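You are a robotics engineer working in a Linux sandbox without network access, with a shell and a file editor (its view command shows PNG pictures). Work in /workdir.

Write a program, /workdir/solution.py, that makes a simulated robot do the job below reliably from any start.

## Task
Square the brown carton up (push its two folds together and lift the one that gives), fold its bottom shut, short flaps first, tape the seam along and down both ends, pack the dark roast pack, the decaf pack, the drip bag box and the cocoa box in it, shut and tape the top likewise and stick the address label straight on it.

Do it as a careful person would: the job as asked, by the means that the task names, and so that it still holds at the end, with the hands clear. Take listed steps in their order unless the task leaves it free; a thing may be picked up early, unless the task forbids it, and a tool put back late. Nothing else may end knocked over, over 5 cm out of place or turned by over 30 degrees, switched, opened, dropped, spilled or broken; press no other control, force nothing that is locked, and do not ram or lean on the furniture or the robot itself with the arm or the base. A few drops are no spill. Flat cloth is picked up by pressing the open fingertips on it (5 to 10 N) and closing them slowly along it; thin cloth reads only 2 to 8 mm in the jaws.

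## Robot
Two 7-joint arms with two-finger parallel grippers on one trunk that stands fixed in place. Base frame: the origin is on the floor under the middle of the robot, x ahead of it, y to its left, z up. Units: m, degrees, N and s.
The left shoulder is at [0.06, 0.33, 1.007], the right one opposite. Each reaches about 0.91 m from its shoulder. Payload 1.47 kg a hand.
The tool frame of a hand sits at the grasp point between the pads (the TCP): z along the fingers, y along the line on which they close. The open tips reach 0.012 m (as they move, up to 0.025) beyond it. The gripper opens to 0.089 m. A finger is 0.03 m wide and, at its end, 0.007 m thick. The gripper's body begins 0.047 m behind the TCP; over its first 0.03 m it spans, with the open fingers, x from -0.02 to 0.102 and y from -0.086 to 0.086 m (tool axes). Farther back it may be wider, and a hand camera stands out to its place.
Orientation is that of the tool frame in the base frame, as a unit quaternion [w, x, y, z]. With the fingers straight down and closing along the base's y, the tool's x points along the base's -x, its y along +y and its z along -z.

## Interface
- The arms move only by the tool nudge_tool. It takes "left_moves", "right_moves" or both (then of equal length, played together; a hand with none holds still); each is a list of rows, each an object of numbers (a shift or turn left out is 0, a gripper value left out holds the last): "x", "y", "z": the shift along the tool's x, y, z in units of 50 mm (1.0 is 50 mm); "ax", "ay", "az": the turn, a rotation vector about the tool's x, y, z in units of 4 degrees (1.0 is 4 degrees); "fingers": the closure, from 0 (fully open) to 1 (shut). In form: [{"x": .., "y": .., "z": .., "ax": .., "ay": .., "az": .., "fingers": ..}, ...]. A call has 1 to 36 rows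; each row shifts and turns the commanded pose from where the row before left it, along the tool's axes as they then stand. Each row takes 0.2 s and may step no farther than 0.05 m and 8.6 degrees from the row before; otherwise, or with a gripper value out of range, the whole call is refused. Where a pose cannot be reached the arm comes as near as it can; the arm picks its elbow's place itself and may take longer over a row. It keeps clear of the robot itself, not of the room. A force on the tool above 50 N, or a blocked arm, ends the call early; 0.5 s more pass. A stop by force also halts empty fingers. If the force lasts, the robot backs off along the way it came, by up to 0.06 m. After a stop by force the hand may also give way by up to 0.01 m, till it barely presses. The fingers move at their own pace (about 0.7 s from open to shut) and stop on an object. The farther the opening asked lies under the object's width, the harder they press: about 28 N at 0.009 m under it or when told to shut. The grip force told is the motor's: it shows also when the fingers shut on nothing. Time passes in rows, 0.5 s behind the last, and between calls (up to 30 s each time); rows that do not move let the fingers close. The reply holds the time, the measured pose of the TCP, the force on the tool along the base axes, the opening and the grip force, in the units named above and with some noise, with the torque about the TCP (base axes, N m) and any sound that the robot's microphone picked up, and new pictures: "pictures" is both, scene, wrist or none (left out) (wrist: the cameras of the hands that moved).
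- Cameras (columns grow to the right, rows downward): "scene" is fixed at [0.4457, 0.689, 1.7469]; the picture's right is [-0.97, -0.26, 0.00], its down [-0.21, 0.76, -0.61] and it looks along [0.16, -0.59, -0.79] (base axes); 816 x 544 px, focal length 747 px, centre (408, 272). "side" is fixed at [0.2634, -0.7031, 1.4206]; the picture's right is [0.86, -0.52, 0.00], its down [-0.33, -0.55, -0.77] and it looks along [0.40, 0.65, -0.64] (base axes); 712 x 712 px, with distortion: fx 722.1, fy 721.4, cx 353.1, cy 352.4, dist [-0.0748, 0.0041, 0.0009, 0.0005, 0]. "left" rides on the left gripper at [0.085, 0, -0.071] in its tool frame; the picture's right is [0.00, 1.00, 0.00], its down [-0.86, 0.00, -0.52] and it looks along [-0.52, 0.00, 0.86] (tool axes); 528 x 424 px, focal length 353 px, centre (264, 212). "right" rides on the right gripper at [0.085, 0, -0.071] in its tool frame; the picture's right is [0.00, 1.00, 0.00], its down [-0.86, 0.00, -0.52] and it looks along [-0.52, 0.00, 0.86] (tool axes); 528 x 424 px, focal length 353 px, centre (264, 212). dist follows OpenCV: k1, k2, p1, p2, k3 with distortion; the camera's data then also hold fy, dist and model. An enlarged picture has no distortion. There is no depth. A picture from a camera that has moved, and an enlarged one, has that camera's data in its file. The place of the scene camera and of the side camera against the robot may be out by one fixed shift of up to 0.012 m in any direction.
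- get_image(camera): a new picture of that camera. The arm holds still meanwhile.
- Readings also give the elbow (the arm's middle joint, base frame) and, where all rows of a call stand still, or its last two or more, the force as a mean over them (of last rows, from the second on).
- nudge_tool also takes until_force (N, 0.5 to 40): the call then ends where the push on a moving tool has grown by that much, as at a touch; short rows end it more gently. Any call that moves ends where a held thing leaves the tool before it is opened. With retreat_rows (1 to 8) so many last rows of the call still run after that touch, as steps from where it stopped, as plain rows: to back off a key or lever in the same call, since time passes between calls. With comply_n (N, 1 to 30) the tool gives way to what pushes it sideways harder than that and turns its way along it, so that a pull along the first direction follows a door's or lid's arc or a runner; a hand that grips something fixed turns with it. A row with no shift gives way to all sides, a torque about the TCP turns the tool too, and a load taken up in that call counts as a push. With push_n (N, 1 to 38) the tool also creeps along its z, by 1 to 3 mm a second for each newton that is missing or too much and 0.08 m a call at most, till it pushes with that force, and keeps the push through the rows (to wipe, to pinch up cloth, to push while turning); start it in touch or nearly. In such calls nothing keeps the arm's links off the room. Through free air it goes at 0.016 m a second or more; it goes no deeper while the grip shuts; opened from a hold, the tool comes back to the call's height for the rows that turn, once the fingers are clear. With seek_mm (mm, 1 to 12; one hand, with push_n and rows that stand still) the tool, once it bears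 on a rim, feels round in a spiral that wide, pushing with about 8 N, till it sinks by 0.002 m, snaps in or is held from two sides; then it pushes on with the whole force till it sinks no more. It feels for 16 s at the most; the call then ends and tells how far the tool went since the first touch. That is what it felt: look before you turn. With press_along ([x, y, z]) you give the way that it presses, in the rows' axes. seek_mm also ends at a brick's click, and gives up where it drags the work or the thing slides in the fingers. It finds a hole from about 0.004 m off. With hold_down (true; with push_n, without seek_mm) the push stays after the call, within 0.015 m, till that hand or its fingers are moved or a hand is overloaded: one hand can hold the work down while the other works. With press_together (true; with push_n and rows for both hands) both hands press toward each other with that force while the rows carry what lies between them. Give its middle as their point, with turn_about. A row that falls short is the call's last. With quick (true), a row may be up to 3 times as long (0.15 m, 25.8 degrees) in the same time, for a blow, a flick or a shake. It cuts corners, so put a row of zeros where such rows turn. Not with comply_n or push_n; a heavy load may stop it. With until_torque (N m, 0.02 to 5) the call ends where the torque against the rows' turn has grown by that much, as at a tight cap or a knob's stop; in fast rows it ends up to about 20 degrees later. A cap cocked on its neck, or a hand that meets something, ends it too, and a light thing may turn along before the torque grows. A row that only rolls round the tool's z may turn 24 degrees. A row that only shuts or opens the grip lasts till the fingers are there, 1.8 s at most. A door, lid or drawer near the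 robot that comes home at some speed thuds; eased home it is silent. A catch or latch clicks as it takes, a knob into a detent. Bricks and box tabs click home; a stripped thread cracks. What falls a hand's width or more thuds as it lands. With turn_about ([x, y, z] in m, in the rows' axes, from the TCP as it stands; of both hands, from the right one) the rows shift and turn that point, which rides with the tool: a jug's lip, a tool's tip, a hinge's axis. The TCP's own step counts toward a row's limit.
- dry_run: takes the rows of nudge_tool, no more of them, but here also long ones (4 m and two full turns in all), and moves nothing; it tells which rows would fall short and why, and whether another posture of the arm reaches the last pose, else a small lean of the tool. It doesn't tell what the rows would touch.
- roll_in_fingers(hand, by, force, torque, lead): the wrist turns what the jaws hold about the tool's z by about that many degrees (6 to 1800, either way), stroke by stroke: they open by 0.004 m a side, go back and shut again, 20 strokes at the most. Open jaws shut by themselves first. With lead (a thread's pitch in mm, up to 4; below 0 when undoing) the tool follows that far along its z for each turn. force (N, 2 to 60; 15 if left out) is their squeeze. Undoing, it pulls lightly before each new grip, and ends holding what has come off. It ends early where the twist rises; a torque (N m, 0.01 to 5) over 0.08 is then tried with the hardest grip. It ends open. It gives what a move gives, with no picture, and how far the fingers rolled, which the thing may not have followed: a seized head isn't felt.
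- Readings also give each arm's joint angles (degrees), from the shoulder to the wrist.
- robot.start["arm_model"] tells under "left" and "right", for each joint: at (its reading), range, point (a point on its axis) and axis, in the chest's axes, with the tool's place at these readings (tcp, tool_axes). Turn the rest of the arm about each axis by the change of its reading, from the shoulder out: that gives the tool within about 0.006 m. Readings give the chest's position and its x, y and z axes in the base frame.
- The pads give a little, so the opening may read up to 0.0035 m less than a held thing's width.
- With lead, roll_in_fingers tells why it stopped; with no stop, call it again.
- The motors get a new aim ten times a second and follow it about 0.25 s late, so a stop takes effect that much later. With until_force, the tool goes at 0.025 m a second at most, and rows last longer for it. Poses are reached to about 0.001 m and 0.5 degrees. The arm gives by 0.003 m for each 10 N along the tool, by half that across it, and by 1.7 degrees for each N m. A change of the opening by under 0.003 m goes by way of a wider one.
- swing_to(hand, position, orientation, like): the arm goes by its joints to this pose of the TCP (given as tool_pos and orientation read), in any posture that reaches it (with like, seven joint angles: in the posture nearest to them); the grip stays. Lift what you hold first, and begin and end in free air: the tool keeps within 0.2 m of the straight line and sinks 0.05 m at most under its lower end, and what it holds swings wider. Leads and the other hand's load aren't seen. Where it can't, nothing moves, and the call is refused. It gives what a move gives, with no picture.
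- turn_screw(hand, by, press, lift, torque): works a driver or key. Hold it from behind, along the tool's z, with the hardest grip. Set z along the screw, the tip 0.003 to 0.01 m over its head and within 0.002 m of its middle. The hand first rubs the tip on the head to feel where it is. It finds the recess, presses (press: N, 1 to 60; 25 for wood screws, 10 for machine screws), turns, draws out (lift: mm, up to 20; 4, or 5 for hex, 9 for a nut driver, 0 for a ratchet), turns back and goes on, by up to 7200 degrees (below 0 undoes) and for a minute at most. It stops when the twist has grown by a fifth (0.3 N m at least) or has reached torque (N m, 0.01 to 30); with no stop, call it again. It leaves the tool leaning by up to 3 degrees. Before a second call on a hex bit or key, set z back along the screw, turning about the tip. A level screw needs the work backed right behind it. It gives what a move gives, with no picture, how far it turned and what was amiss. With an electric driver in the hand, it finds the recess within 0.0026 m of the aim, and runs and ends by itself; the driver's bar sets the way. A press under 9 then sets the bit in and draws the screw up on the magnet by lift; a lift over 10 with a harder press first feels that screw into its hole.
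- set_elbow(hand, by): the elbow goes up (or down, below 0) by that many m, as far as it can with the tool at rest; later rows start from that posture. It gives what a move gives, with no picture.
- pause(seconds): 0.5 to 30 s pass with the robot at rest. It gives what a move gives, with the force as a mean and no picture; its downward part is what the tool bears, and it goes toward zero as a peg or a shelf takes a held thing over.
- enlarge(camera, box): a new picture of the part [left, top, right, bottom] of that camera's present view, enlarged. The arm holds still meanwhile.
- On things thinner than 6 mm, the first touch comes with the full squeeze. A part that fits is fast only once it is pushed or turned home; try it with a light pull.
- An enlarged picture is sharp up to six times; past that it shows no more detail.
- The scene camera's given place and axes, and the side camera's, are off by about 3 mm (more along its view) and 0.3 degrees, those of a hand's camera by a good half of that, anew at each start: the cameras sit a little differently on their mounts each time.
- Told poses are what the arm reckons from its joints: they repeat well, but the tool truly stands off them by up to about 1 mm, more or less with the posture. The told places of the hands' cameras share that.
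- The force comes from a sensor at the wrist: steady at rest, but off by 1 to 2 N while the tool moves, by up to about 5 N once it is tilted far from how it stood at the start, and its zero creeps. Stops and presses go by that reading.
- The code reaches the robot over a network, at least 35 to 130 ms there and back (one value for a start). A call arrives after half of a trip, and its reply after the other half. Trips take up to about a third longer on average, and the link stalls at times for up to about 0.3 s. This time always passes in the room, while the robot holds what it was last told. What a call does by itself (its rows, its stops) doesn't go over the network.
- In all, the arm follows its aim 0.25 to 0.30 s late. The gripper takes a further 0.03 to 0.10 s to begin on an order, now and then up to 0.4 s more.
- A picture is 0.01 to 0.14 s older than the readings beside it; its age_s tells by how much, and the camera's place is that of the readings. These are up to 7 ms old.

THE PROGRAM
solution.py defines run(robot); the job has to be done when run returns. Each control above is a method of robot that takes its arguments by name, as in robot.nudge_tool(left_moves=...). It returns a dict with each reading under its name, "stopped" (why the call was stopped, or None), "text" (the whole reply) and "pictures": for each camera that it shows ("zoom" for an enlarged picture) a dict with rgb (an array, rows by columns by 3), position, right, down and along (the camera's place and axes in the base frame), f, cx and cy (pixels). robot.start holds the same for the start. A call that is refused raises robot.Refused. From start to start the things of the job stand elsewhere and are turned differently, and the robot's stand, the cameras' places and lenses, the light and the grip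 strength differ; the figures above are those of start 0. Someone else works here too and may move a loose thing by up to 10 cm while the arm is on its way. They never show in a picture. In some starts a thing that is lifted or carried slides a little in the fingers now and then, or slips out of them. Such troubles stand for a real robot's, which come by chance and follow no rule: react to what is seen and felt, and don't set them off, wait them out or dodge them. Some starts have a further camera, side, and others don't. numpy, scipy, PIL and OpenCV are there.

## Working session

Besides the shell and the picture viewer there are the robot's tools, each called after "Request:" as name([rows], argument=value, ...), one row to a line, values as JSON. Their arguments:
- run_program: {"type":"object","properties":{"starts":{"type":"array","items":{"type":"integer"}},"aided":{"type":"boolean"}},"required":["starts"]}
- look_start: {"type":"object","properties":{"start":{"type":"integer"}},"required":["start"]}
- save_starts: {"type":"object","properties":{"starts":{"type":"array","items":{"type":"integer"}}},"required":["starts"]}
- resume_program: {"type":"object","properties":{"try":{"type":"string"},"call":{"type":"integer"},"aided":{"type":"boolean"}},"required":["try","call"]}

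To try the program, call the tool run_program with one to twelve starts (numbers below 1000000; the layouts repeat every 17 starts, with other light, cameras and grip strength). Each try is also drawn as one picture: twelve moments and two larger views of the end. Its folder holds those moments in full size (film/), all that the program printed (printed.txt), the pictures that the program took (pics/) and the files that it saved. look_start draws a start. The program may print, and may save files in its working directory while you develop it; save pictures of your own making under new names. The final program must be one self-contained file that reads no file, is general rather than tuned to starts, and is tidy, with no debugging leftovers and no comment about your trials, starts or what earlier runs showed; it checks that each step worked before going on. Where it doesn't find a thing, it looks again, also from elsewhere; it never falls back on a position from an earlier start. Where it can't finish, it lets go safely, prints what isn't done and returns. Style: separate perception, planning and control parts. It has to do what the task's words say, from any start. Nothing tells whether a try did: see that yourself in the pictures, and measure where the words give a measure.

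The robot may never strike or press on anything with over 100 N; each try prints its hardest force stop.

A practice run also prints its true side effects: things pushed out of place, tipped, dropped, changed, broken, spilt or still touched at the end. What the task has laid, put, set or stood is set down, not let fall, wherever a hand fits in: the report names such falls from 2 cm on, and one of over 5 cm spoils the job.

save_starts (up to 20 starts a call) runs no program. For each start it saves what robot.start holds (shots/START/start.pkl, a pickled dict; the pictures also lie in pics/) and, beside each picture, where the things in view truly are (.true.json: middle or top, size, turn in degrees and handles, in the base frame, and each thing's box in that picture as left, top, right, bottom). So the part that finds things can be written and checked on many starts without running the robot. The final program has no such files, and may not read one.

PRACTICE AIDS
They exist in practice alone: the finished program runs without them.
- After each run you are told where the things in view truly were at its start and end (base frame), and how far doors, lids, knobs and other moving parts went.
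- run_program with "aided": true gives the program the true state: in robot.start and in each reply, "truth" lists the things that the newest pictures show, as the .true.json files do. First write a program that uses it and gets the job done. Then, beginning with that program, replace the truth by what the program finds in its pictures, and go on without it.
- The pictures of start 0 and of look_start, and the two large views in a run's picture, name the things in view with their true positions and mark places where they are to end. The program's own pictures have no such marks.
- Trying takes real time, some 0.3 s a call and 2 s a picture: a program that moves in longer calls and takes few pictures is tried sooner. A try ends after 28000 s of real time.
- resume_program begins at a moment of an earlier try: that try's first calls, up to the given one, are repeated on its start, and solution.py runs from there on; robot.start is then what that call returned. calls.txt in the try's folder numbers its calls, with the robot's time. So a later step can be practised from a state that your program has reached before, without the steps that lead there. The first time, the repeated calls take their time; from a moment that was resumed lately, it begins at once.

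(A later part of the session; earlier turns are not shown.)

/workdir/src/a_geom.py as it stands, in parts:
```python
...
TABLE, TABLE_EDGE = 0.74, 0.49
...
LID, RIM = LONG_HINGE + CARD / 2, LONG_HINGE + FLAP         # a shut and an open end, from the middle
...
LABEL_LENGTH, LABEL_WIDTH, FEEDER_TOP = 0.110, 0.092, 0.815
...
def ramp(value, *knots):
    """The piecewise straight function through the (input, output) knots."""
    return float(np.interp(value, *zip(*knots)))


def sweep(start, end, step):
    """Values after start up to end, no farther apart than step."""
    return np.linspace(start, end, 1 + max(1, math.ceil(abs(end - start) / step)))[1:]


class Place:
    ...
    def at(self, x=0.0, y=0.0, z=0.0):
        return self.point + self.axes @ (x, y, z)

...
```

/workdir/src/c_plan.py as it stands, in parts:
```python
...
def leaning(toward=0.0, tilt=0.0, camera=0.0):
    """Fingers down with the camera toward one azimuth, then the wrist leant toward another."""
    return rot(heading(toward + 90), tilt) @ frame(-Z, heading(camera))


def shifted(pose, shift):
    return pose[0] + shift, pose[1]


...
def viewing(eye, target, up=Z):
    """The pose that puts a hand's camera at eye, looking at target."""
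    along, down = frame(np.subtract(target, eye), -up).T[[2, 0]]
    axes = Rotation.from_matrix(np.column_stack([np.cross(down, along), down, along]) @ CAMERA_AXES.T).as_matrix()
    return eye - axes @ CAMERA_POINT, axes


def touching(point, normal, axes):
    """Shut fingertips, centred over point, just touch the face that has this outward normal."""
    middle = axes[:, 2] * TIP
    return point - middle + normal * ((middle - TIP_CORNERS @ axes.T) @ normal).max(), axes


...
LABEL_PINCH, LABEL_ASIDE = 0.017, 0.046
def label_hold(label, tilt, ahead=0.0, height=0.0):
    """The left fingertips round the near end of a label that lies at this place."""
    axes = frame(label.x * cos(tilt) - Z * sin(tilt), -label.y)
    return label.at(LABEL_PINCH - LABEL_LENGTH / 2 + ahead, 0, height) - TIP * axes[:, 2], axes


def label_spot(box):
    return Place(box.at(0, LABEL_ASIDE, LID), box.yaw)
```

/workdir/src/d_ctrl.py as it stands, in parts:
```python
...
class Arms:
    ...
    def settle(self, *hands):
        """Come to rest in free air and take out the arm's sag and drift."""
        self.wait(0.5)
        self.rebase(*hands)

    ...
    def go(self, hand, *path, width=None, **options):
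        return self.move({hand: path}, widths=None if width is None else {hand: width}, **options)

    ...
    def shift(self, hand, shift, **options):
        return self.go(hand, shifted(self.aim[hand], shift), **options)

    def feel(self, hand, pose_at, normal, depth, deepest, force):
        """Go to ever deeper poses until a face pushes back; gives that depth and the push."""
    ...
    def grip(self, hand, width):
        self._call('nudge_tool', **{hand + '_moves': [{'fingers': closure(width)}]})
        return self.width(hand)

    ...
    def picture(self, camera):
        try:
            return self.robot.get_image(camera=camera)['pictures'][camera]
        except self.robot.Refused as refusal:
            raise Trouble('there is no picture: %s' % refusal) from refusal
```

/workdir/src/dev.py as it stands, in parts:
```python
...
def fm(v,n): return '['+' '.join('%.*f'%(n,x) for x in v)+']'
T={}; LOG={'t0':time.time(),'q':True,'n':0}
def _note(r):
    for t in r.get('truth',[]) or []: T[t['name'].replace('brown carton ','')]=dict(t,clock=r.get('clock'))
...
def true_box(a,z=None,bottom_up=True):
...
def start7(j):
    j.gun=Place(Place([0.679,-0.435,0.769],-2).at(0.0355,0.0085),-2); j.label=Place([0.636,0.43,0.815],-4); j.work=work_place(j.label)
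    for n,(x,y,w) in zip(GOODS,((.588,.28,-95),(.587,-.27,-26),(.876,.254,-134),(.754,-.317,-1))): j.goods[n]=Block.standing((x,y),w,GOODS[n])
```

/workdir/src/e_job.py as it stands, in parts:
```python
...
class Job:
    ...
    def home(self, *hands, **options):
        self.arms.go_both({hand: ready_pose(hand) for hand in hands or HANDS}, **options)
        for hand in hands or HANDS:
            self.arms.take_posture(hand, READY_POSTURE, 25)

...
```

```bash
cd /workdir/src; cat d_ctrl.py e_job.py
```

```text
# ----------------------------------------------------------------------------------------------
# Control
# ----------------------------------------------------------------------------------------------
STIFFNESS = 1150.0      # N/m, of a hand that is aimed into something firm


class Slipped(Trouble):
    """A carried thing has left the fingers."""


class Arms:
    """Moves the hands along paths given in the base frame and keeps the newest readings."""

    def __init__(self, robot):
        self.robot, self.readings, self.sounds = robot, robot.start, ''
        self.aim = {hand: self.pose(hand) for hand in HANDS}
        self.carrying = dict.fromkeys(HANDS, False)

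    def pose(self, hand):
        w, x, y, z = self.readings[hand + '_orientation']
        return np.array(self.readings[hand + '_tool_pos']), Rotation.from_quat([x, y, z, w]).as_matrix()

    def force(self, hand):
        return np.array(self.readings[hand + '_wrist_force'])

    def width(self, hand):
        return self.readings[hand + '_width']

    def rebase(self, *hands):
        """Count further moves from the measured pose."""
        for hand in hands or HANDS:
            self.aim[hand] = self.pose(hand)

    def settle(self, *hands):
        """Come to rest in free air and take out the arm's sag and drift."""
        self.wait(0.5)
        self.rebase(*hands)

    def _call(self, control, **arguments):
        try:
            self.readings = getattr(self.robot, control)(**arguments)
        except self.robot.Refused as refusal:
            raise Trouble('the robot refused a move: %s' % refusal) from refusal
        self.sounds += ' %s' % self.readings.get('heard', '')
        return self.readings

    def _cut_up(self, paths, step, turn):
        """The paths in equal numbers of poses that are each one row apart."""
        poses = {hand: [self.aim[hand]] for hand in paths}
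        for goals in zip(*paths.values()):
            legs = {hand: (*poses[hand][-1], goal[0] - poses[hand][-1][0],
                           Rotation.from_matrix(poses[hand][-1][1].T @ goal[1]).as_rotvec())
                    for hand, goal in zip(paths, goals)}
            count = max(max(np.linalg.norm(shift) / step, math.degrees(np.linalg.norm(spin)) / turn)
                        for _, _, shift, spin in legs.values())
            for hand, (point, axes, shift, spin) in legs.items():
                poses[hand] += [(point + t * shift, axes @ Rotation.from_rotvec(t * spin).as_matrix())
                                for t in sweep(0, 1, 1 / max(count - 1e-3, 1))]
        return {hand: poses[hand][1:] for hand in paths}

    @staticmethod
    def _row(before, after):
        shift = before[1].T @ (after[0] - before[0]) / 0.05
        spin = np.degrees(Rotation.from_matrix(before[1].T @ after[1]).as_rotvec()) / 4
        return dict(zip(('x', 'y', 'z', 'ax', 'ay', 'az'), map(float, (*shift, *spin))))

    def move(self, paths, step=0.04, turn=8.0, widths=None, guard=None):
        """Play paths ({hand: [pose, ...]}) together. With guard, stop and return False where the
        push grows by that force."""
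        poses = self._cut_up(paths, step, turn)
        widths = widths or {}
        while any(poses.values()):
            call = {} if guard is None else {'until_force': guard}
            for hand, path in poses.items():
                rows = [self._row(*pair) for pair in zip([self.aim[hand]] + path, path[:36])]
                if hand in widths:
                    rows[0]['fingers'] = closure(widths[hand])
                call[hand + '_moves'] = rows
            stopped = self._call('nudge_tool', **call)['stopped'] or ''
            if any('out of reach' in key for key in self.readings):
                self.rebase(*poses)
                raise Trouble('a pose is out of reach')
            if not stopped:
                self.aim.update({hand: path[:36][-1] for hand, path in poses.items()})
                poses = {hand: path[36:] for hand, path in poses.items()}
                continue
            self.rebase()
            if 'left the tool' in stopped:
                if any(self.carrying[hand] for hand in poses):
                    raise Slipped('a thing has slipped out of the fingers')
                done = int(stopped.split('row')[1].split()[0].strip(':,'))
                poses = self._cut_up({hand: path[min(done, len(path) - 1):] for hand, path in poses.items()},
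                                     step, turn)
            elif guard is not None and 'limit' not in stopped and 'blocked' not in stopped:
                return False
            else:
                raise Trouble('the arm was ' + stopped.split(';')[0])
        return True

    def go(self, hand, *path, width=None, **options):
        return self.move({hand: path}, widths=None if width is None else {hand: width}, **options)

    def go_both(self, *path, **options):
        """Like go, for a path of {hand: pose}."""
        return self.move({hand: [poses[hand] for poses in path] for hand in path[0]}, **options)

    def shift(self, hand, shift, **options):
        return self.go(hand, shifted(self.aim[hand], shift), **options)

    def feel(self, hand, pose_at, normal, depth, deepest, force):
        """Go to ever deeper poses until a face pushes back; gives that depth and the push."""
        free = self.force(hand)
        while depth <= deepest:
            self.go(hand, pose_at(depth), step=0.005)
            push = (self.force(hand) - free) @ normal
            if push > force:
                return depth, push
            depth += 0.003
        raise Trouble('the %s hand has met nothing' % hand)

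    def set_elbow(self, hand, height):
        self._call('set_elbow', hand=hand, by=float(height - self.readings[hand + '_elbow'][2]))
        self.rebase(hand)

    def grip(self, hand, width):
        self._call('nudge_tool', **{hand + '_moves': [{'fingers': closure(width)}]})
        return self.width(hand)

    def wait(self, seconds):
        self._call('pause', seconds=seconds)

    def take_posture(self, hand, angles, slack):
        """Where the joints are off these angles by more than slack, bring them nearer; the hand,
        which must be in free air, ends where it is."""
        if np.abs(np.subtract(self.readings[hand + '_joint angles'], angles)).max() > slack:
            point, axes = self.aim[hand]
            x, y, z, w = map(float, Rotation.from_matrix(axes).as_quat())
            self._call('swing_to', hand=hand, position=point.tolist(), orientation=[w, x, y, z], like=angles)
        self.rebase(hand)

    def picture(self, camera):
        try:
            return self.robot.get_image(camera=camera)['pictures'][camera]
        except self.robot.Refused as refusal:
            raise Trouble('there is no picture: %s' % refusal) from refusal


# ----------------------------------------------------------------------------------------------
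# The job
# ----------------------------------------------------------------------------------------------
class Job:
    def __init__(self, robot):
        self.arms = Arms(robot)
        self.box = self.gun = self.label = self.work = None
        self.goods, self.stacks = {}, dict.fromkeys(HANDS, 0.0)

    def home(self, *hands, **options):
        self.arms.go_both({hand: ready_pose(hand) for hand in hands or HANDS}, **options)
        for hand in hands or HANDS:
            self.arms.take_posture(hand, READY_POSTURE, 25)

    # Carrying the carton between both hands

    def carry(self, box, path, grip):
        arms = self.arms
        arms.go_both(clamp_approach(box, grip), clamp_poses(box, 0.02, grip), widths={'left': 0, 'right': CLAMP_WIDTH})
        arms.settle()
        free, gap = arms.force('left') - arms.force('right'), 0.002
        while True:
            arms.go_both(clamp_poses(box, gap, grip), step=0.006)
            squeeze = (arms.force('left') - arms.force('right') - free) @ box.y / 2
            if squeeze > 9:
                break
            gap -= max(0.001, (10.5 - max(squeeze, 4)) / 1300)
            if gap < -0.03:
                raise Trouble('the hands have not met the carton')
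        end = path[-1]
        down = Place(end.point * (1, 1, 0) + (resting_height(end.pitch, LID) - 0.001) * Z, end.yaw, end.pitch)
        arms.go_both(*[clamp_poses(place, gap, grip) for place in [Place(box.point + 0.012 * Z, box.yaw, box.pitch)] + path],
                     step=0.015, turn=6)
        arms.go_both(clamp_poses(Place(down.point + 0.014 * Z, down.yaw, down.pitch), gap, grip), step=0.015)
        arms.go_both(clamp_poses(down, gap, grip), step=0.004)
        arms.go_both(clamp_poses(down, gap + 0.014, grip), step=0.004)
        arms.go_both(clamp_poses(down, 0.02, grip), clamp_approach(down, grip))
        self.home()
        self.box = Place(down.point + 0.001 * Z, down.yaw)

    # The goods

    def slide(self, hand, press, shift):
        """Draw a good over the table with the shut fingertips on its top."""
        arms = self.arms
        arms.go(hand, raised(hand, press, 1.02), shifted(press, 0.03 * Z), width=0)
        arms.settle(hand)
        depth, push = arms.feel(hand, lambda d: shifted(press, -d * Z), Z, -0.002, 0.012, 2.0)
        bearing = shifted(press, -(depth + (6.5 - push) / STIFFNESS) * Z)
        arms.go(hand, bearing, bearing, shifted(bearing, shift), step=0.008)
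        self.note('slid', hand)
        arms.go(hand, shifted(press, shift + 0.012 * Z), step=0.008)
        arms.go(hand, raised(hand, shifted(press, shift), 1.02))

    def pack(self, name):
        arms, box = self.arms, self.box
        good = self.see_good(name)
        hand = hand_for(good)
        solid = [other for key, other in self.goods.items() if key != name] + gun_blocks(self.gun)
        solid += [feeder_block(self.label), carton_block(box)]
        obstacles = solid + [label_block(self.label)]
        if find_grasp(hand, good, obstacles) is None:
            self.slide(hand, *find_slide(hand, good, solid, obstacles, lambda there: find_grasp(hand, there, obstacles)))
            good = self.see_good(name)
        grasp = find_grasp(hand, good, obstacles)
        high = raised(hand, grasp, box.point[2] + RIM + 0.065)
        arms.go(hand, high, shifted(grasp, 0.075 * Z), width=good.size[1] + GOOD_GRIP_PLAY)
        arms.settle(hand)
        arms.picture(hand)
        arms.go(hand, shifted(grasp, 0.035 * Z))
        if not arms.go(hand, grasp, guard=8):
            raise Trouble('a finger has landed on something')
        if abs(arms.grip(hand, 0) - good.size[1]) > 0.006:
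            raise Trouble('the %s is not in the fingers' % name)
        arms.carrying[hand] = True
        arms.go(hand, shifted(grasp, 0.02 * Z), step=0.01)
        spot = stack_pose(box, hand, good, self.stacks[hand])
        entry = shifted(spot, SIDE[hand] * 0.018 * box.x)
        over = entry[0] * (1, 1, 0) + high[0][2] * Z, entry[1]
        arms.go(hand, shifted(grasp, 0.075 * Z), high, over)
        arms.settle(hand)
        arms.picture(hand)
        clear = max(self.stacks.values()) - self.stacks[hand] + 0.015
        if not arms.go(hand, shifted(entry, clear * Z), shifted(spot, clear * Z), shifted(spot, 0.010 * Z), guard=9):
            raise Trouble('the %s does not go in' % name)
        arms.feel(hand, lambda d: shifted(spot, -d * Z), Z, -0.002, 0.012, 3.0)
        self.note('set', hand)
        arms.carrying[hand] = False
        arms.grip(hand, good.size[1] + 0.012)
        arms.go(hand, shifted(spot, 0.04 * Z), shifted(entry, 0.06 * Z), over, step=0.025)
        arms.picture(hand)
        self.stacks[hand] += good.size[2]
        del self.goods[name]
        self.home(hand)

    # Flaps

    def fold_short_flap(self, end, angle):
        arms, box = self.arms, self.box
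        arms.go('right', short_flap_pose(box, end, 0, 0.035), width=0)
        arms.settle('right')
        arms.go('right', short_flap_pose(box, end, 0, 0.011))
        arms.go('right', short_flap_pose(box, end, 0), step=0.004)
        arms.go('right', *[short_flap_pose(box, end, a) for a in sweep(0, angle, 5)])
        arms.go('right', *[short_flap_pose(box, end, a, 0.003 + (angle - a) * 0.0002) for a in sweep(angle, 50, 10)],
                short_flap_pose(box, end, 45, 0.05))

    def fold_long_flap(self, hand):
        arms, box = self.arms, self.box
        along = -0.03 if hand == 'left' else 0.0
        arms.go(hand, long_flap_pose(box, hand, 0, 0.008, along), width=0)
        if not arms.go(hand, *[long_flap_pose(box, hand, a, -0.003, along) for a in (0, 8, 16, 24)], guard=14):
            raise Trouble('a long flap is jammed')
        arms.go(hand, *[long_flap_pose(box, hand, a, -0.003, along) for a in sweep(24, 90, 7)],
                long_flap_pose(box, hand, 90, -0.012, along), step=0.012)

    def fold_flaps(self, depth):
        arms, box = self.arms, self.box
        arms.go('right', (box.at(-0.05, -0.16, RIM + 0.06), short_flap_pose(box, -1, 0)[1]), width=0)
        for end in (-1, 1):
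            self.fold_short_flap(end, depth)
        outside = shifted(long_flap_pose(box, 'right', 0, 0.09), 0.06 * Z)
        arms.go('right', outside)
        arms.go('left', shifted(short_flaps_hold(box, 0.12), 0.12 * Y), short_flaps_hold(box, 0.12), width=FULL_WIDTH)
        arms.go('left', short_flaps_hold(box, 0.08), short_flaps_hold(box, 0.04), short_flaps_hold(box, -0.008), step=0.015)
        self.fold_long_flap('right')
        arms.go('left', short_flaps_hold(box, 0.04), short_flaps_hold(box, 0.125))
        arms.go('left', shifted(long_flap_pose(box, 'left', 0, 0.05, -0.03), 0.06 * Z), width=0)
        self.fold_long_flap('left')
        arms.wait(2)
        arms.go_both(*[{hand: long_flap_pose(box, hand, a, gap, -0.03 if hand == 'left' else 0.0) for hand in HANDS}
                       for a, gap in [(a, 0) for a in sweep(96, 36, 12)] + [(25, 0.07)]])
        self.home()

    # The tape gun

    def take_gun(self):
        arms, gun = self.arms, self.gun
        arms.go('right', shifted(gun_grasp(gun, 0.15), -0.05 * X), gun_grasp(gun, 0.06), width=0.055)
        arms.settle('right')
        arms.go('right', gun_grasp(gun), step=0.02)
        if not 0.017 < arms.grip('right', 0) < 0.027:
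            raise Trouble('the gun is not in the fingers')
        arms.carrying['right'] = True
        arms.go('right', gun_grasp(gun, 0.02), shifted(gun_grasp(gun, 0.2), -0.05 * gun.x), step=0.02)
        arms.go('right', GUN_WAYPOINT, GUN_HANGING)
        self.straighten_gun()

    def straighten_gun(self):
        """The gun's weight turns it in the fingers; turn it back against the left fingertips."""
        arms = self.arms
        arms.go('left', shifted(GUN_STOP, 0.12 * Y), GUN_STOP, width=0)
        arms.settle()
        for _ in range(6):
            gap = arms.pose('left')[0][1] - TIP - arms.pose('right')[0][1] - GUN_PLATE
            if gap < 0.001:
                break
            if not arms.shift('right', gap * Y, guard=14):
                raise Trouble('the gun does not straighten')
            self.note('gap %.1f' % (gap * 1000))
        arms.shift('right', -0.05 * Y)

    def return_gun(self):
        arms, gun = self.arms, self.gun
        arms.go('right', (np.array([0.56, -0.38, 1.14]), leaning(-100, 40)), shifted(gun_grasp(gun, 0.2), -0.05 * gun.x))
        arms.go('right', gun_grasp(gun, 0.14))
        arms.go('right', gun_grasp(gun, 0.02), gun_grasp(gun, -0.001), step=0.012)
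        arms.carrying['right'] = False
        arms.grip('right', 0.055)
        arms.go('right', gun_grasp(gun, 0.06), shifted(gun_grasp(gun, 0.15), -0.05 * X))
        self.home('right')

    def tape(self):
        arms, box = self.arms, self.box
        track = Track(box)

        def roll(normal, depth, poses, free, wanted):
            for pose in poses:
                arms.go('right', pose(depth), step=0.01)
                force = arms.force('right') - free
                depth += float(np.clip((wanted - force @ normal) / STIFFNESS, -0.003, 0.003))
                self.note('push %.1f drag %.1f depth %.1f' % (force @ normal, force @ np.cross(box.y, normal), depth * 1000))
                if force @ np.cross(box.y, normal) > 6:
                    raise Trouble('the gun does not roll')
            return depth

        arms.go_both({'left': (np.array([0.45, 0.30, 1.12]), seam_hold(box, 0)[1]), 'right': track.above()},
                     widths={'left': SEAM_HOLD_WIDTH})
        free_top = arms.force('right')
        arms.go('right', (arms.aim['right'][0], track.end_wall(0, 0)[1]))
        free_end = arms.force('right')
        arms.go('right', track.above())
        arms.go('right', track.before())
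        arms.take_posture('right', ELBOW_OUT_POSTURE, 0)
        arms.set_elbow('right', box.point[2] + 0.24)
        arms.go('right', track.start_wall(START_LEG, -0.025))
        arms.go('left', seam_hold(box, 0.10), seam_hold(box, 0.07))
        arms.settle()
        arms.go('left', seam_hold(box, -0.0145), step=0.015)
        free, arms.sounds = arms.force('right'), ''
        depth, push = arms.feel('right', lambda d: track.start_wall(START_LEG, d), box.x, -0.010, 0.018, 1.5)
        track.lengthen(push / STIFFNESS - depth)
        self.note('early %.1f' % ((push / STIFFNESS - depth) * 1000))
        depth = roll(box.x, 0.005, [lambda d, z=z: track.start_wall(z, d) for z in (START_LEG, 0.03, 0.008)], free, 5.5)
        if 'rip' not in arms.sounds:
            raise Trouble('the tape does not stick')
        arms.go('right', *track.first_corner(depth, 0.0025))
        top = roll(Z, 0.005, [lambda d, x=x: track.top(x, d) for x in (0.082, 0.075)], free_top, 8)
        arms.go('left', seam_hold(box, 0.0), seam_hold(box, 0.025), step=0.012)
        arms.go('left', flank_hold(box, 0.03), flank_hold(box, 0.004), width=0)
        arms.go('left', flank_hold(box, -0.0125), step=0.006)
        top = roll(Z, top, [lambda d, x=x: track.top(x, d) for x in (0.02, -0.045, -END + 0.012)], free_top, 8)
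        arms.go('right', *track.second_corner(top - 0.001, 0.003))
        depth = roll(-box.x, 0.004, [lambda d, z=z: track.end_wall(z, d, ramp(z, (0.006, -56), (0.016, track.END_SWING)))
                                     for z in (0.006, 0.010, 0.016, 0.030, END_LEG)], free_end, 5.5)
        arms.sounds = ''
        arms.go('right', *[track.end_wall(END_LEG, depth * 0.7, swing) for swing in (-50, -44, -38)], step=0.02)
        arms.go('right', track.end_wall(END_LEG, -0.03, -38), track.after())
        arms.go('left', flank_hold(box, 0.0), flank_hold(box, 0.03), step=0.012)
        self.home('left')
        arms.go('right', track.above(), track.before())
        arms.set_elbow('right', 1.3)

    def note(self, text, hand='right'):
        pass
```

```bash
cd /workdir/src; cat dev.py x9.py mk.sh; cat ../dev/e11.py
```

```text
# ---- development overlay
import time
np.set_printoptions(precision=4, suppress=True, linewidth=200)
def fm(v,n): return '['+' '.join('%.*f'%(n,x) for x in v)+']'
T={}; LOG={'t0':time.time(),'q':True,'n':0}
def _note(r):
    for t in r.get('truth',[]) or []: T[t['name'].replace('brown carton ','')]=dict(t,clock=r.get('clock'))
def cstate():
    if 'brown carton' not in T: return ''
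    c=T['brown carton']
    return 'C%s y%.0f t%.0f '%(fm(np.array(c['centre'])*1000,0),c['yaw'],c['tilt'])+' '.join('%s=%.0f'%(''.join(w[0] for w in n.replace('back','k').split()[:2]),t['now']) for n,t in sorted(T.items()) if 'now' in t and n not in('left wall','back wall') and abs(t['now'])>2)
_call0=Arms._call
def _call(s,control,**a):
    r=_call0(s,control,**a); _note(r); LOG['n']+=1
    hs=[h for h in HANDS if h+'_moves' in a or a.get('hand')==h]
    odd=' '.join('%s'%str(r[k])[:110] for k in r if 'reach' in k or k in('heard','stopped') and r[k])
    print('%d t%.1f/%.0f '%(LOG['n'],r['clock'],time.time()-LOG['t0'])+' | '.join('%s%s F%s w%.0f q%s'%(h[0],fm(s.pose(h)[0]*1000,0),fm(s.force(h),1),s.width(h)*1000,fm(r[h+'_joint angles'],0)) for h in hs),('!! '+odd) if odd else '')
    c=cstate()
    if c!=LOG.get('c'): print('      ',c); LOG['c']=c
    return r
Arms._call=_call
def _pic(s,camera):
    r=s.robot.get_image(camera=camera); _note(r); LOG['n']+=1; print(LOG['n'],'pic',camera,cstate()); return r['pictures'][camera]
Arms.picture=_pic
def _n(s,t,h='right'):
    a=s.arms; p,R=a.pose(h); q,Q=a.aim[h]
    print('      #',t,'dev',fm(Q.T@(p-q)*1000,1),fm(np.degrees(Rotation.from_matrix(Q.T@R).as_rotvec()),1),'tq',fm(R.T@a.readings[h+'_wrist_torque'],2),'el',fm(a.readings[h+'_elbow'],2))
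Job.note=_n
def true_gun():
    g=T['red tape gun']; p=Place(g['centre'],g['yaw']); return Place(p.at(0.0355,0.0085,0),g['yaw'])
def true_box(a,z=None,bottom_up=True):
    a.picture('scene'); c=T['brown carton']; yaw=c['yaw']-180 if bottom_up else c['yaw']
    yaw=WORK_YAW+wrap(yaw-WORK_YAW,180)
    p=Place(c['centre'],yaw); k=T.get('back wall')
    if k and k['clock']==c['clock']: m=(np.array(c['centre'])+np.array(k['centre']))/2
    else: m=min((p.at(0,s*0.0968,0) for s in(-1,1)),key=lambda q:np.linalg.norm((q-(0.612,-0.05,0))[:2]))
    print('      true box',m,yaw,[(n,t['centre'],t.get('now')) for n,t in T.items() if 'wall' in n and t['clock']==c['clock']])
    if z: m[2]=z
    return Place(m,yaw)
def _see_good(s,name):
    g=s.goods[name]; h=hand_for(g); s.arms.go(h,good_view(h,g)); s.arms.picture(h)
    s.goods[name]=Block.standing(T[name]['centre'],T[name]['yaw'],GOODS[name]); print('      good',name,T[name]['centre'],T[name]['yaw'],T[name]['clock']); return s.goods[name]
Job.see_good=_see_good
def start7(j):
    j.gun=Place(Place([0.679,-0.435,0.769],-2).at(0.0355,0.0085),-2); j.label=Place([0.636,0.43,0.815],-4); j.work=work_place(j.label)
    for n,(x,y,w) in zip(GOODS,((.588,.28,-95),(.587,-.27,-26),(.876,.254,-134),(.754,-.317,-1))): j.goods[n]=Block.standing((x,y),w,GOODS[n])
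def run(robot):
    _note(robot.start); j=Job(robot); a=j.arms; start7(j); L=j.label
    box=j.box=true_box(a,TABLE+LID); S=label_spot(box)
    a.go('left',(np.array([0.60,0.34,1.02]),leaning(180,70)),label_hold(L,22,-0.04,0.12),label_hold(L,22,-0.04),width=0.028)
    a.settle('left'); a.picture('left')
    a.go('left',label_hold(L,17),step=0.01); a.picture('left')
    a.grip('left',0.008); a.grip('left',0); a.picture('left')
    a.go('left',label_hold(L,15,0,0.01),label_hold(L,10,-0.01,0.04),step=0.005); a.picture('left'); print(T['address label'])
    a.go('left',label_hold(L,10,-0.02,0.16),step=0.02); a.picture('left'); print(T['address label'])
    a.go('left',label_hold(S,20,0,0.12),step=0.02); a.picture('left'); print(T['address label'],S.point)
    a.go('right',viewing(S.at(0.05,-0.2,0.22),S.at(0,0,0.08))); a.picture('right'); j.home('right')
#!/bin/bash
# usage: mk.sh [experiment.py]
cd /workdir/src
if [ -n "$1" ]; then cat a_geom.py $(ls b_perc.py 2>/dev/null) c_plan.py d_ctrl.py e_job.py dev.py $1 > ../solution.py
else cat a_geom.py b_perc.py c_plan.py d_ctrl.py e_job.py > ../solution.py; fi
python3 -c "import ast;ast.parse(open('/workdir/solution.py').read())"
def square(b):
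    c=b.T['brown carton']; u=np.array([cs(c['yaw']),sn(c['yaw']),0]); v=np.cross(Z,u)
    c0=np.array(c['centre']); c0[2]=0.74; A=c0-0.11*u; B=c0+0.11*u; C=B+0.19*u
    def L(p,t=12): R=frame(-Z*cs(t)+u*sn(t),y=u); return p-R@np.array([0,0.006,0.0245]),R
    def Rr(p,t=12): R=frame(-Z*cs(t)-u*sn(t),y=u); return p-R@np.array([0,-0.006,0.0245]),R
    def both(pl,pr,**kw): b.path(left=[L(pl)],right=[Rr(pr)],**kw)
    b.swing('right',[0.45,-0.3,1.05],Rr(C)[1]); b.swing('left',[0.45,0.3,1.05],L(A)[1])
    both(A-0.02*u+0.15*Z,C+0.02*u+0.15*Z,f=dict(left=1,right=1),say=False)
    both(A-0.01*u+0.02*Z,C+0.01*u+0.02*Z,say=False)
    zl=0.0032; zr=0.010
    both(A-0.01*u+zl*Z,C+0.01*u+zr*Z,step=0.005,say=False)
    both(A+0.022*u+zl*Z,C-0.022*u+zr*Z,step=0.002,say=False)
    def at(a):
        N=np.interp(a,[0,6,20,80,95],[24,24,8,8,4]); T=np.interp(a,[0,20],[0,1.5]); H=N*cs(a)+T*sn(a); V=max(0,N*sn(a)-T*cs(a))*min(1,a/20); s=-u*np.interp(a,[30,90],[0,0.10])
        return L(s+B+(-0.22*cs(a)+H/1100)*u+(zl+0.22*sn(a)-V/3300)*Z,np.interp(a,[20,90],[12,45])), Rr(s+C-max(0,H)/1100*u+(zr+np.interp(a,[20,80],[0,0.002]))*Z,np.interp(a,[20,80],[12,42]))
    def arc(a0,a1):
        P=[at(a) for a in np.linspace(a0,a1,1+math.ceil(abs(a1-a0)/(1 if a1<=10 else 2.5)))[1:]]
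        b.path(left=[p[0] for p in P],right=[p[1] for p in P]); b.carton()
    arc(0,10); arc(10,96)
    B=B-0.10*u
    b.path(right=[(b.cmd['right'][0]+d,b.cmd['right'][1]) for d in (0.03*u+0.01*Z,0.1*u+0.1*Z,0.2*u+0.2*Z)],step=0.02,pictures='scene'); b.carton()
    def M(a,r,off=0,t=45):
        R=frame(-Z*cs(t)+u*sn(t),y=u); n=-sn(a)*u-cs(a)*Z
        return B-r*cs(a)*u+(zl+r*sn(a))*Z+off*n-R@np.array([0,0.006,0.0245]),R
    b.path(left=[M(a,r) for a,r in ((98,.221),(101,.222),(104,.222),(107,.222),(110,.222))]); b.carton()
    b.path(left=[M(a,r,o) for a,r,o in ((113,.222,.002),(115,.219,.004),(117,.214,.004),(119,.208,.004),(121,.203,.004),(124,.2,.004))]); b.carton()
    b.path(left=[M(a,.2,.004) for a in (127,130,133)]); b.carton()
    b.path(left=[M(a,.2,.004) for a in (134,135)]); b.carton()
    b.path(left=[M(a,.2,.004) for a in np.linspace(135,100,12)[1:]]); b.carton()
    b.path(left=[M(a,.2,.004) for a in np.linspace(100,80,8)[1:]]); b.carton()
    b.path(left=[M(a,.2,.004) for a in np.linspace(80,55,8)[1:]]); b.see(); b.carton()
    print({k:v['centre'] for k,v in b.T.items() if 'wall' in k})
def run(robot):
    b=Rob(robot); square(b)
```

```bash
cd /workdir/src; cat >> c_plan.py <<'EOF'


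def label_laying(spot, height):
    """The label's far end rests where it belongs while its near end is held at this height."""
    free = LABEL_LENGTH - LABEL_PINCH
    return label_hold(spot, ramp(height, (0.012, 27), (0.05, 20)), free - math.sqrt(free ** 2 - min(height, 0.05) ** 2), height)


def label_dab(spot, x, y, height):
    return touching(spot.at(x, y, height), Z, leaning(spot.yaw - 90, 15, spot.yaw + 90))
EOF
cat > x9.py <<'EOF'
def run(robot):
    _note(robot.start); j=Job(robot); a=j.arms; start7(j); L=j.label
    box=j.box=true_box(a,TABLE+LID); S=label_spot(box)
    def lab(): a.picture('scene'); t=T['address label']; print('   label',fm(S.axes.T@(np.array(t['centre'])-S.point)*1000,1),t['yaw']+90-S.yaw,t['tilt'],t['clock'])
    a.go('left',(np.array([0.60,0.34,1.02]),leaning(180,70)),label_hold(L,22,-0.04,0.12),label_hold(L,20,-0.04,0.003),width=0.028)
    a.settle('left')
    a.go('left',label_hold(L,17,0,0.003),step=0.01)
    a.grip('left',0.008); a.grip('left',0)
    a.go('left',label_hold(L,17,0,0.012),label_hold(L,17,-0.01,0.05),step=0.005)
    a.go('left',label_hold(L,17,-0.02,0.16),step=0.02)
    a.go('left',label_laying(S,0.12),label_laying(S,0.065),step=0.02); a.settle('left'); lab()
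    a.go('left',*[label_laying(S,h) for h in sweep(0.065,0.03,0.004)]); lab(); a.picture('left')
    a.go('left',*[label_laying(S,h) for h in sweep(0.03,0.012,0.003)]); lab(); a.picture('left')
    a.go('right',label_dab(S,0.035,0,0.12),label_dab(S,0.035,0,0.03),width=0); a.settle('right'); a.picture('right')
    d,p=a.feel('right',lambda d: label_dab(S,0.035,0,-d),Z,-0.006,0.02,6); print(d,p); lab()
    a.go('right',label_dab(S,0.035,0,0.008),label_dab(S,0.0,0,0.012),label_dab(S,0,0,-d),step=0.006); lab(); a.picture('left')
    a.grip('left',0.008); a.picture('left')
    P=label_laying(S,0.012)
    a.go('left',shifted(P,-0.01*S.x),step=0.003); a.picture('left')
    a.go('left',shifted(P,-0.03*S.x+0.003*Z),step=0.003); a.picture('left'); lab()
    a.go('left',shifted(P,-0.06*S.x+0.06*Z)); j.home('left')
    for x,y in ((-0.037,0),(-0.037,0.03),(0,0.03),(0.037,0.03),(0.037,-0.03),(0,-0.03),(-0.037,-0.03)):
        a.go('right',shifted(a.aim['right'],(d+0.012)*Z),label_dab(S,x,y,0.012),label_dab(S,x,y,-d),step=0.008)
    a.shift('right',0.06*Z)
    a.go('right',viewing(S.at(0.0,-0.16,0.16),S.at(0,0,0.0))); a.picture('right'); j.home('right'); lab()
EOF
./mk.sh x9.py
```

```text
(no output)
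```

Request:
resume_program(try="055_start7", call=337, aided=true)

```text
start 7: the program ran to its end; ended at 747 s after 52 calls; force stops 0; side effects: none; picture: runs/058_start7/film.png
truly, at the start (base frame, m): brown carton middle [0.655, 0.1, 0.742], turned -90.0 degrees; dark roast pack middle [0.588, 0.28, 0.762], turned -95.0 degrees; brown carton inside top [0.605, 0.099, 0.838], turned -90.0 degrees; decaf pack middle [0.587, -0.27, 0.762], turned -26.0 degrees; drip bag box middle [0.876, 0.254, 0.76], turned -134.0 degrees; cocoa box middle [0.754, -0.317, 0.761], turned -1.0 degrees; address label middle [0.636, 0.43, 0.815], turned -94.0 degrees; brown carton back bottom flap middle [0.551, -0.091, 0.752], turned to 0.0 degrees (shut 90.0, open 0.0); brown carton right bottom flap middle [0.555, -0.106, 0.745], turned to -0.0 degrees (shut 90.0, open 0.0); brown carton back wall middle [0.655, -0.09, 0.752], turned to 178.0 degrees (shut 90.0, open 0.0); brown carton right wall middle [0.655, -0.106, 0.745], turned to 2.0 degrees (shut 90.0, open 0.0); brown carton front bottom flap middle [0.551, 0.099, 0.742], turned to 0.0 degrees (shut 90.0, open 0.0); brown carton left bottom flap middle [0.555, 0.114, 0.749], turned to 0.0 degrees (shut 90.0, open 0.0); brown carton left wall middle [0.654, 0.115, 0.749], turned to 2.0 degrees (shut 90.0, open 0.0); brown carton back top flap middle [0.759, -0.09, 0.752], turned to 0.0 degrees (shut 90.0, open 0.0); brown carton right top flap middle [0.755, -0.105, 0.745], turned to -0.0 degrees (shut 90.0, open 0.0)
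truly, at the end (base frame, m): brown carton middle [0.684, 0.031, 0.797], turned -38.0 degrees; address label middle [0.654, -0.008, 0.855], turned -127.0 degrees; brown carton back top flap middle [0.598, -0.086, 0.853], turned to 89.8 degrees (shut 90.0, open 0.0); brown carton back wall middle [0.568, -0.124, 0.797], turned to 91.7 degrees (shut 90.0, open 0.0); brown carton right top flap middle [0.675, -0.087, 0.849], turned to 89.8 degrees (shut 90.0, open 0.0); label feeder middle [0.664, 0.429, 0.777], turned -94.0 degrees; brown carton left top flap middle [0.577, -0.006, 0.849], turned to 89.8 degrees (shut 90.0, open 0.0); brown carton left wall middle [0.538, 0.023, 0.797], turned to 88.3 degrees (shut 90.0, open 0.0); brown carton front top flap middle [0.654, -0.007, 0.853], turned to 90.0 degrees (shut 90.0, open 0.0); brown carton right wall middle [0.714, -0.116, 0.797], turned to 88.3 degrees (shut 90.0, open 0.0); red tape gun middle [0.693, -0.434, 0.769], turned -2.0 degrees
truly, parts that move: brown carton back bottom flap turns from 90 (shut) to 0 (open) degrees: 0 at the start, 0 to 0 on the way, 0 at the end; brown carton right bottom flap turns from 90 (shut) to 0 (open) degrees: -0 at the start, -0 to -0 on the way, -0 at the end; brown carton back wall turns from 90 (shut) to 0 (open) degrees: 178 at the start, 91.7 to 178 on the way, 91.7 at the end; brown carton right wall turns from 90 (shut) to 0 (open) degrees: 2 at the start, 2 to 88.3 on the way, 88.3 at the end; brown carton front bottom flap turns from 90 (shut) to 0 (open) degrees: 0 at the start, 0 to 0 on the way, 0 at the end; brown carton left bottom flap turns from 90 (shut) to 0 (open) degrees: 0 at the start, 0 to 0 on the way, 0 at the end; brown carton left wall turns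 from 90 (shut) to 0 (open) degrees: 2 at the start, 2 to 88.3 on the way, 88.3 at the end; brown carton back top flap turns from 90 (shut) to 0 (open) degrees: 0 at the start, 0 to 90.1 on the way, 89.8 at the end
 -37 886] F[0.3 -0.1 0.4] w0 q[13 37 14 83 -1 47 -28] 
23 t697.4/91 r[678 -37 883] F[0.4 -0.3 0.6] w0 q[13 38 13 83 -1 47 -28] 
24 t698.2/93 r[678 -37 883] F[-1.1 -0.8 4.0] w0 q[13 38 13 83 -1 46 -28] 
25 t699.0/97 r[678 -37 883] F[-2.4 -1.4 6.8] w0 q[14 38 13 83 -1 46 -28] 
0.006 6.5
26 pic scene C[684 31 797] y-38 t90 kt=90 ft=90 lt=90 rt=90 rw=88
   label [1.2 1.2 10.5] 1.0 7 None
27 t702.1/108 r[651 -15 884] F[-2.1 -1.6 9.7] w0 q[16 34 14 89 -2 44 -25] 
       C[683 31 797] y-38 t90 kt=90 ft=90 lt=90 rt=90 rw=88
28 pic scene C[683 31 797] y-38 t90 kt=90 ft=90 lt=90 rt=90 rw=88
   label [0.6 2.0 9.5] 1.0 3 None
29 pic left C[683 31 797] y-38 t90 kt=90 ft=90 lt=90 rt=90 rw=88
30 t703.6/116 l[608 26 879] F[-0.9 0.8 -0.2] w8 q[23 32 -2 130 -21 -46 -82] 
31 pic left C[683 31 797] y-38 t90 kt=90 ft=90 lt=90 rt=90 rw=88
32 t705.0/120 l[600 32 879] F[-0.9 0.8 -0.5] w8 q[23 32 -2 132 -21 -47 -82] 
33 pic left C[683 31 797] y-38 t90 kt=90 ft=90 lt=90 rt=90 rw=88
34 t707.1/127 l[584 45 881] F[-0.5 0.7 -0.2] w8 q[22 29 -2 136 -22 -49 -83] 
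35 pic left C[683 31 797] y-38 t90 kt=90 ft=90 lt=90 rt=90 rw=88
36 pic scene C[683 31 797] y-38 t90 kt=90 ft=90 lt=90 rt=90 rw=88
   label [-1.6 1.6 0.5] 1.0 0 None
37 t709.0/135 l[561 62 939] F[-0.6 1.0 -0.3] w8 q[20 16 -2 143 -27 -43 -78] 
38 t712.8/144 l[453 300 1080] F[-0.3 0.2 -0.4] w8 q[-46 -44 37 133 32 66 -22] 
39 t714.6/148 l[451 300 1080] F[0.1 0.9 -0.4] w8 q[1 -33 3 135 1 58 4] 
40 t717.5/152 r[621 8 883] F[-3.0 -2.0 8.1] w0 q[18 32 14 94 -2 42 -22] 
       C[684 31 797] y-38 t90 kt=90 ft=90 lt=90 rt=90 rw=88
41 t720.1/155 r[640 31 883] F[-2.3 -1.5 7.6] w0 q[20 37 14 85 -4 45 -20] 
42 t722.9/158 r[669 8 883] F[-1.4 -1.1 6.9] w0 q[18 40 13 79 -3 47 -23] 
43 t725.7/162 r[698 -15 883] F[-0.3 -0.3 6.2] w0 q[16 44 13 73 -3 50 -26] 
44 t729.1/165 r[661 -62 882] F[-3.0 -1.7 7.6] w0 q[10 33 14 91 -0 44 -30] 
45 t731.9/169 r[633 -39 883] F[-1.8 -0.7 7.7] w0 q[12 30 15 97 -1 41 -27] 
46 t734.7/172 r[603 -16 883] F[-3.1 -2.6 8.9] w0 q[15 27 16 101 -1 39 -23] 
47 t735.7/174 r[603 -17 937] F[0.5 -0.2 0.2] w0 q[14 23 16 98 -0 46 -23] 
48 t738.8/177 r[586 -98 916] F[1.0 -0.3 -0.1] w0 q[-61 93 92 139 34 -31 -123] 
49 pic right C[684 31 797] y-38 t90 kt=90 ft=90 lt=90 rt=90 rw=88
50 t742.3/181 r[451 -300 1079] F[0.5 0.4 -0.1] w0 q[-68 44 118 108 126 -83 -126] 
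51 t747.2/186 r[451 -301 1080] F[0.6 -0.1 -0.3] w0 q[1 -33 4 135 0 58 4] 
52 pic scene C[684 31 797] y-38 t90 kt=90 ft=90 lt=90 rt=90 rw=88
   label [-1.6 1.6 -0.5] 1.0 0 None
```

```bash
cd /workdir; head -c 2500 runs/058_start7/printed.txt | cut -c1-140; ls runs/058_start7/pics | tr '\n' ' '; cat dev/m.py
```

```text
1 pic scene C[684 31 797] y-38 t90 kt=90 ft=90 lt=90 rt=90 rw=88
      true box [ 0.626  -0.0465  0.797 ] -38.0 [('back wall', [0.568, -0.124, 0.797], 91.7), ('left wall', [0.538, 0.022, 0.797], 88.3), ('r
2 t668.7/10 l[535 438 827] F[-0.6 0.9 -0.1] w28 q[-8 44 -20 147 -30 -85 -82] 
       C[684 31 797] y-38 t90 kt=90 ft=90 lt=90 rt=90 rw=88
3 t669.7/11  
4 t671.3/13 l[574 434 825] F[-0.7 1.1 -0.4] w28 q[-8 48 -17 140 -26 -84 -81] 
5 t672.3/15 l[574 434 825] F[-0.5 0.9 -0.2] w8 q[-8 48 -17 140 -26 -84 -81] 
6 t673.3/17 l[575 434 827] F[-0.6 1.0 2.4] w0 q[-8 48 -17 140 -26 -84 -81] 
7 t676.1/24 l[564 435 872] F[-0.8 1.2 -0.4] w0 q[-7 37 -20 146 -30 -80 -80] 
8 t677.9/28 l[554 436 982] F[-0.2 0.9 -0.6] w0 q[-6 10 -25 153 -40 -62 -74] 
9 t684.3/42 l[616 18 928] F[-0.9 1.0 -0.6] w0 q[23 30 -1 129 -19 -50 -82] 
10 t685.4/44  
11 pic scene C[684 31 797] y-38 t90 kt=90 ft=90 lt=90 rt=90 rw=88
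   label [6.2 1.3 43.5] 1.0 34 None
12 t687.8/52 l[611 24 896] F[-0.7 1.1 -0.5] w0 q[23 32 -1 129 -21 -49 -82] 
13 pic scene C[684 31 797] y-38 t90 kt=90 ft=90 lt=90 rt=90 rw=88
   label [4.0 0.9 18.5] 1.0 21 None
14 pic left C[684 31 797] y-38 t90 kt=90 ft=90 lt=90 rt=90 rw=88
15 t689.8/61 l[608 26 878] F[-0.8 1.4 -0.4] w0 q[23 33 -2 130 -21 -47 -82] 
16 pic scene C[684 31 797] y-38 t90 kt=90 ft=90 lt=90 rt=90 rw=88
   label [1.2 1.2 9.5] 1.0 4 None
17 pic left C[684 31 797] y-38 t90 kt=90 ft=90 lt=90 rt=90 rw=88
18 t693.1/75 r[678 -36 914] F[0.6 -0.5 0.2] w0 q[14 36 14 81 -1 51 -28] 
19 t694.1/78  
20 pic right C[684 31 797] y-38 t90 kt=90 ft=90 lt=90 rt=90 rw=88
21 t695.8/85 r[678 -37 889] F[0.4 0.0 0.6] w0 q[13 37 14 83 -1 47 -28] 
22 t696.6/88 r[678 -37 886] F[0.3 -0.1 0.4] w0 q[13 37 14 83 -1 47 -28] 
23 t697.4/91 r[678 -37 883] F[0.4 -0.3 0.6] w0 q[13 38 13 83 -1 47 -28] 
24 t698.2/93 r[678 -37 883] F[-1.1 -0.8 4.0] w0 q[13 38 13 83 -1 46 -28] 
25 t699.0/97 r[678 -37 883] F[-2.4 -1.4 6.8] w0 q[14 38 13 83 -1 46 -28] 
0.006 6.5
26 pic scene C[684 31 797] y-38 t90 kt=90 ft=90 lt=90 rt=90 rw=88
   label [1.2 1.2 10.5] 1.0 7 None
27 t702.1/108 r[651 -15 884] F[-2.1 -1.6 9.7] w0 q[16 34 14 89 -2 44 -25] 
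       C[683 31 797] y-38 t90 kt=90 ft=90 lt=90 rt=90 rw=88
28 pic scene C[683 31 797] y-38 t90 kt=90 ft=90 lt=90 rt=90 rw=88
   label [0.6 2.0 9.5] 1.0 3 None
29 pic left C[683 31 797] y-38 t90 kt=90 ft=90 lt=90 rt=90 rw=88
30 t703.6/116 l[608 26 879] F[-0.9 0.8 -0.2] w8 q[23 32 -2 130 -21 -46 -82] 
31 pic left C[683 31 797] y-38 
395_scene.json 395_scene.png 405_scene.json 405_scene.png 407_scene.json 407_scene.png 408_left.json 408_left.png 410_scene.json 410_scene.png 411_left.json 411_left.png 414_right.json 414_right.png 420_scene.json 420_scene.png 422_scene.json 422_scene.png 423_left.json 423_left.png 425_left.json 425_left.png 427_left.json 427_left.png 429_left.json 429_left.png 430_scene.json 430_scene.png 443_right.json 443_right.png 447_scene.json 447_scene.png import sys
from PIL import Image, ImageDraw
# usage: m.py out cols width files...
out,cols,w=sys.argv[1],int(sys.argv[2]),int(sys.argv[3]); fs=sys.argv[4:]
ims=[Image.open(f).convert('RGB') for f in fs]
ims=[i.resize((w,int(i.height*w/i.width)),Image.LANCZOS) for i in ims]
h=max(i.height for i in ims); rows=(len(ims)+cols-1)//cols
W=Image.new('RGB',(w*cols,h*rows))
for k,i in enumerate(ims):
    ImageDraw.Draw(i).text((3,3),fs[k].split('/')[-1],fill=(255,255,0))
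    W.paste(i,((k%cols)*w,(k//cols)*h))
W.save(out)
```

```bash
cd /workdir/runs/058_start7/pics; python3 ../../../dev/m.py /tmp/a.png 3 440 411_left.png 414_right.png 423_left.png 425_left.png 429_left.png 443_right.png
```

```text
(no output)
```

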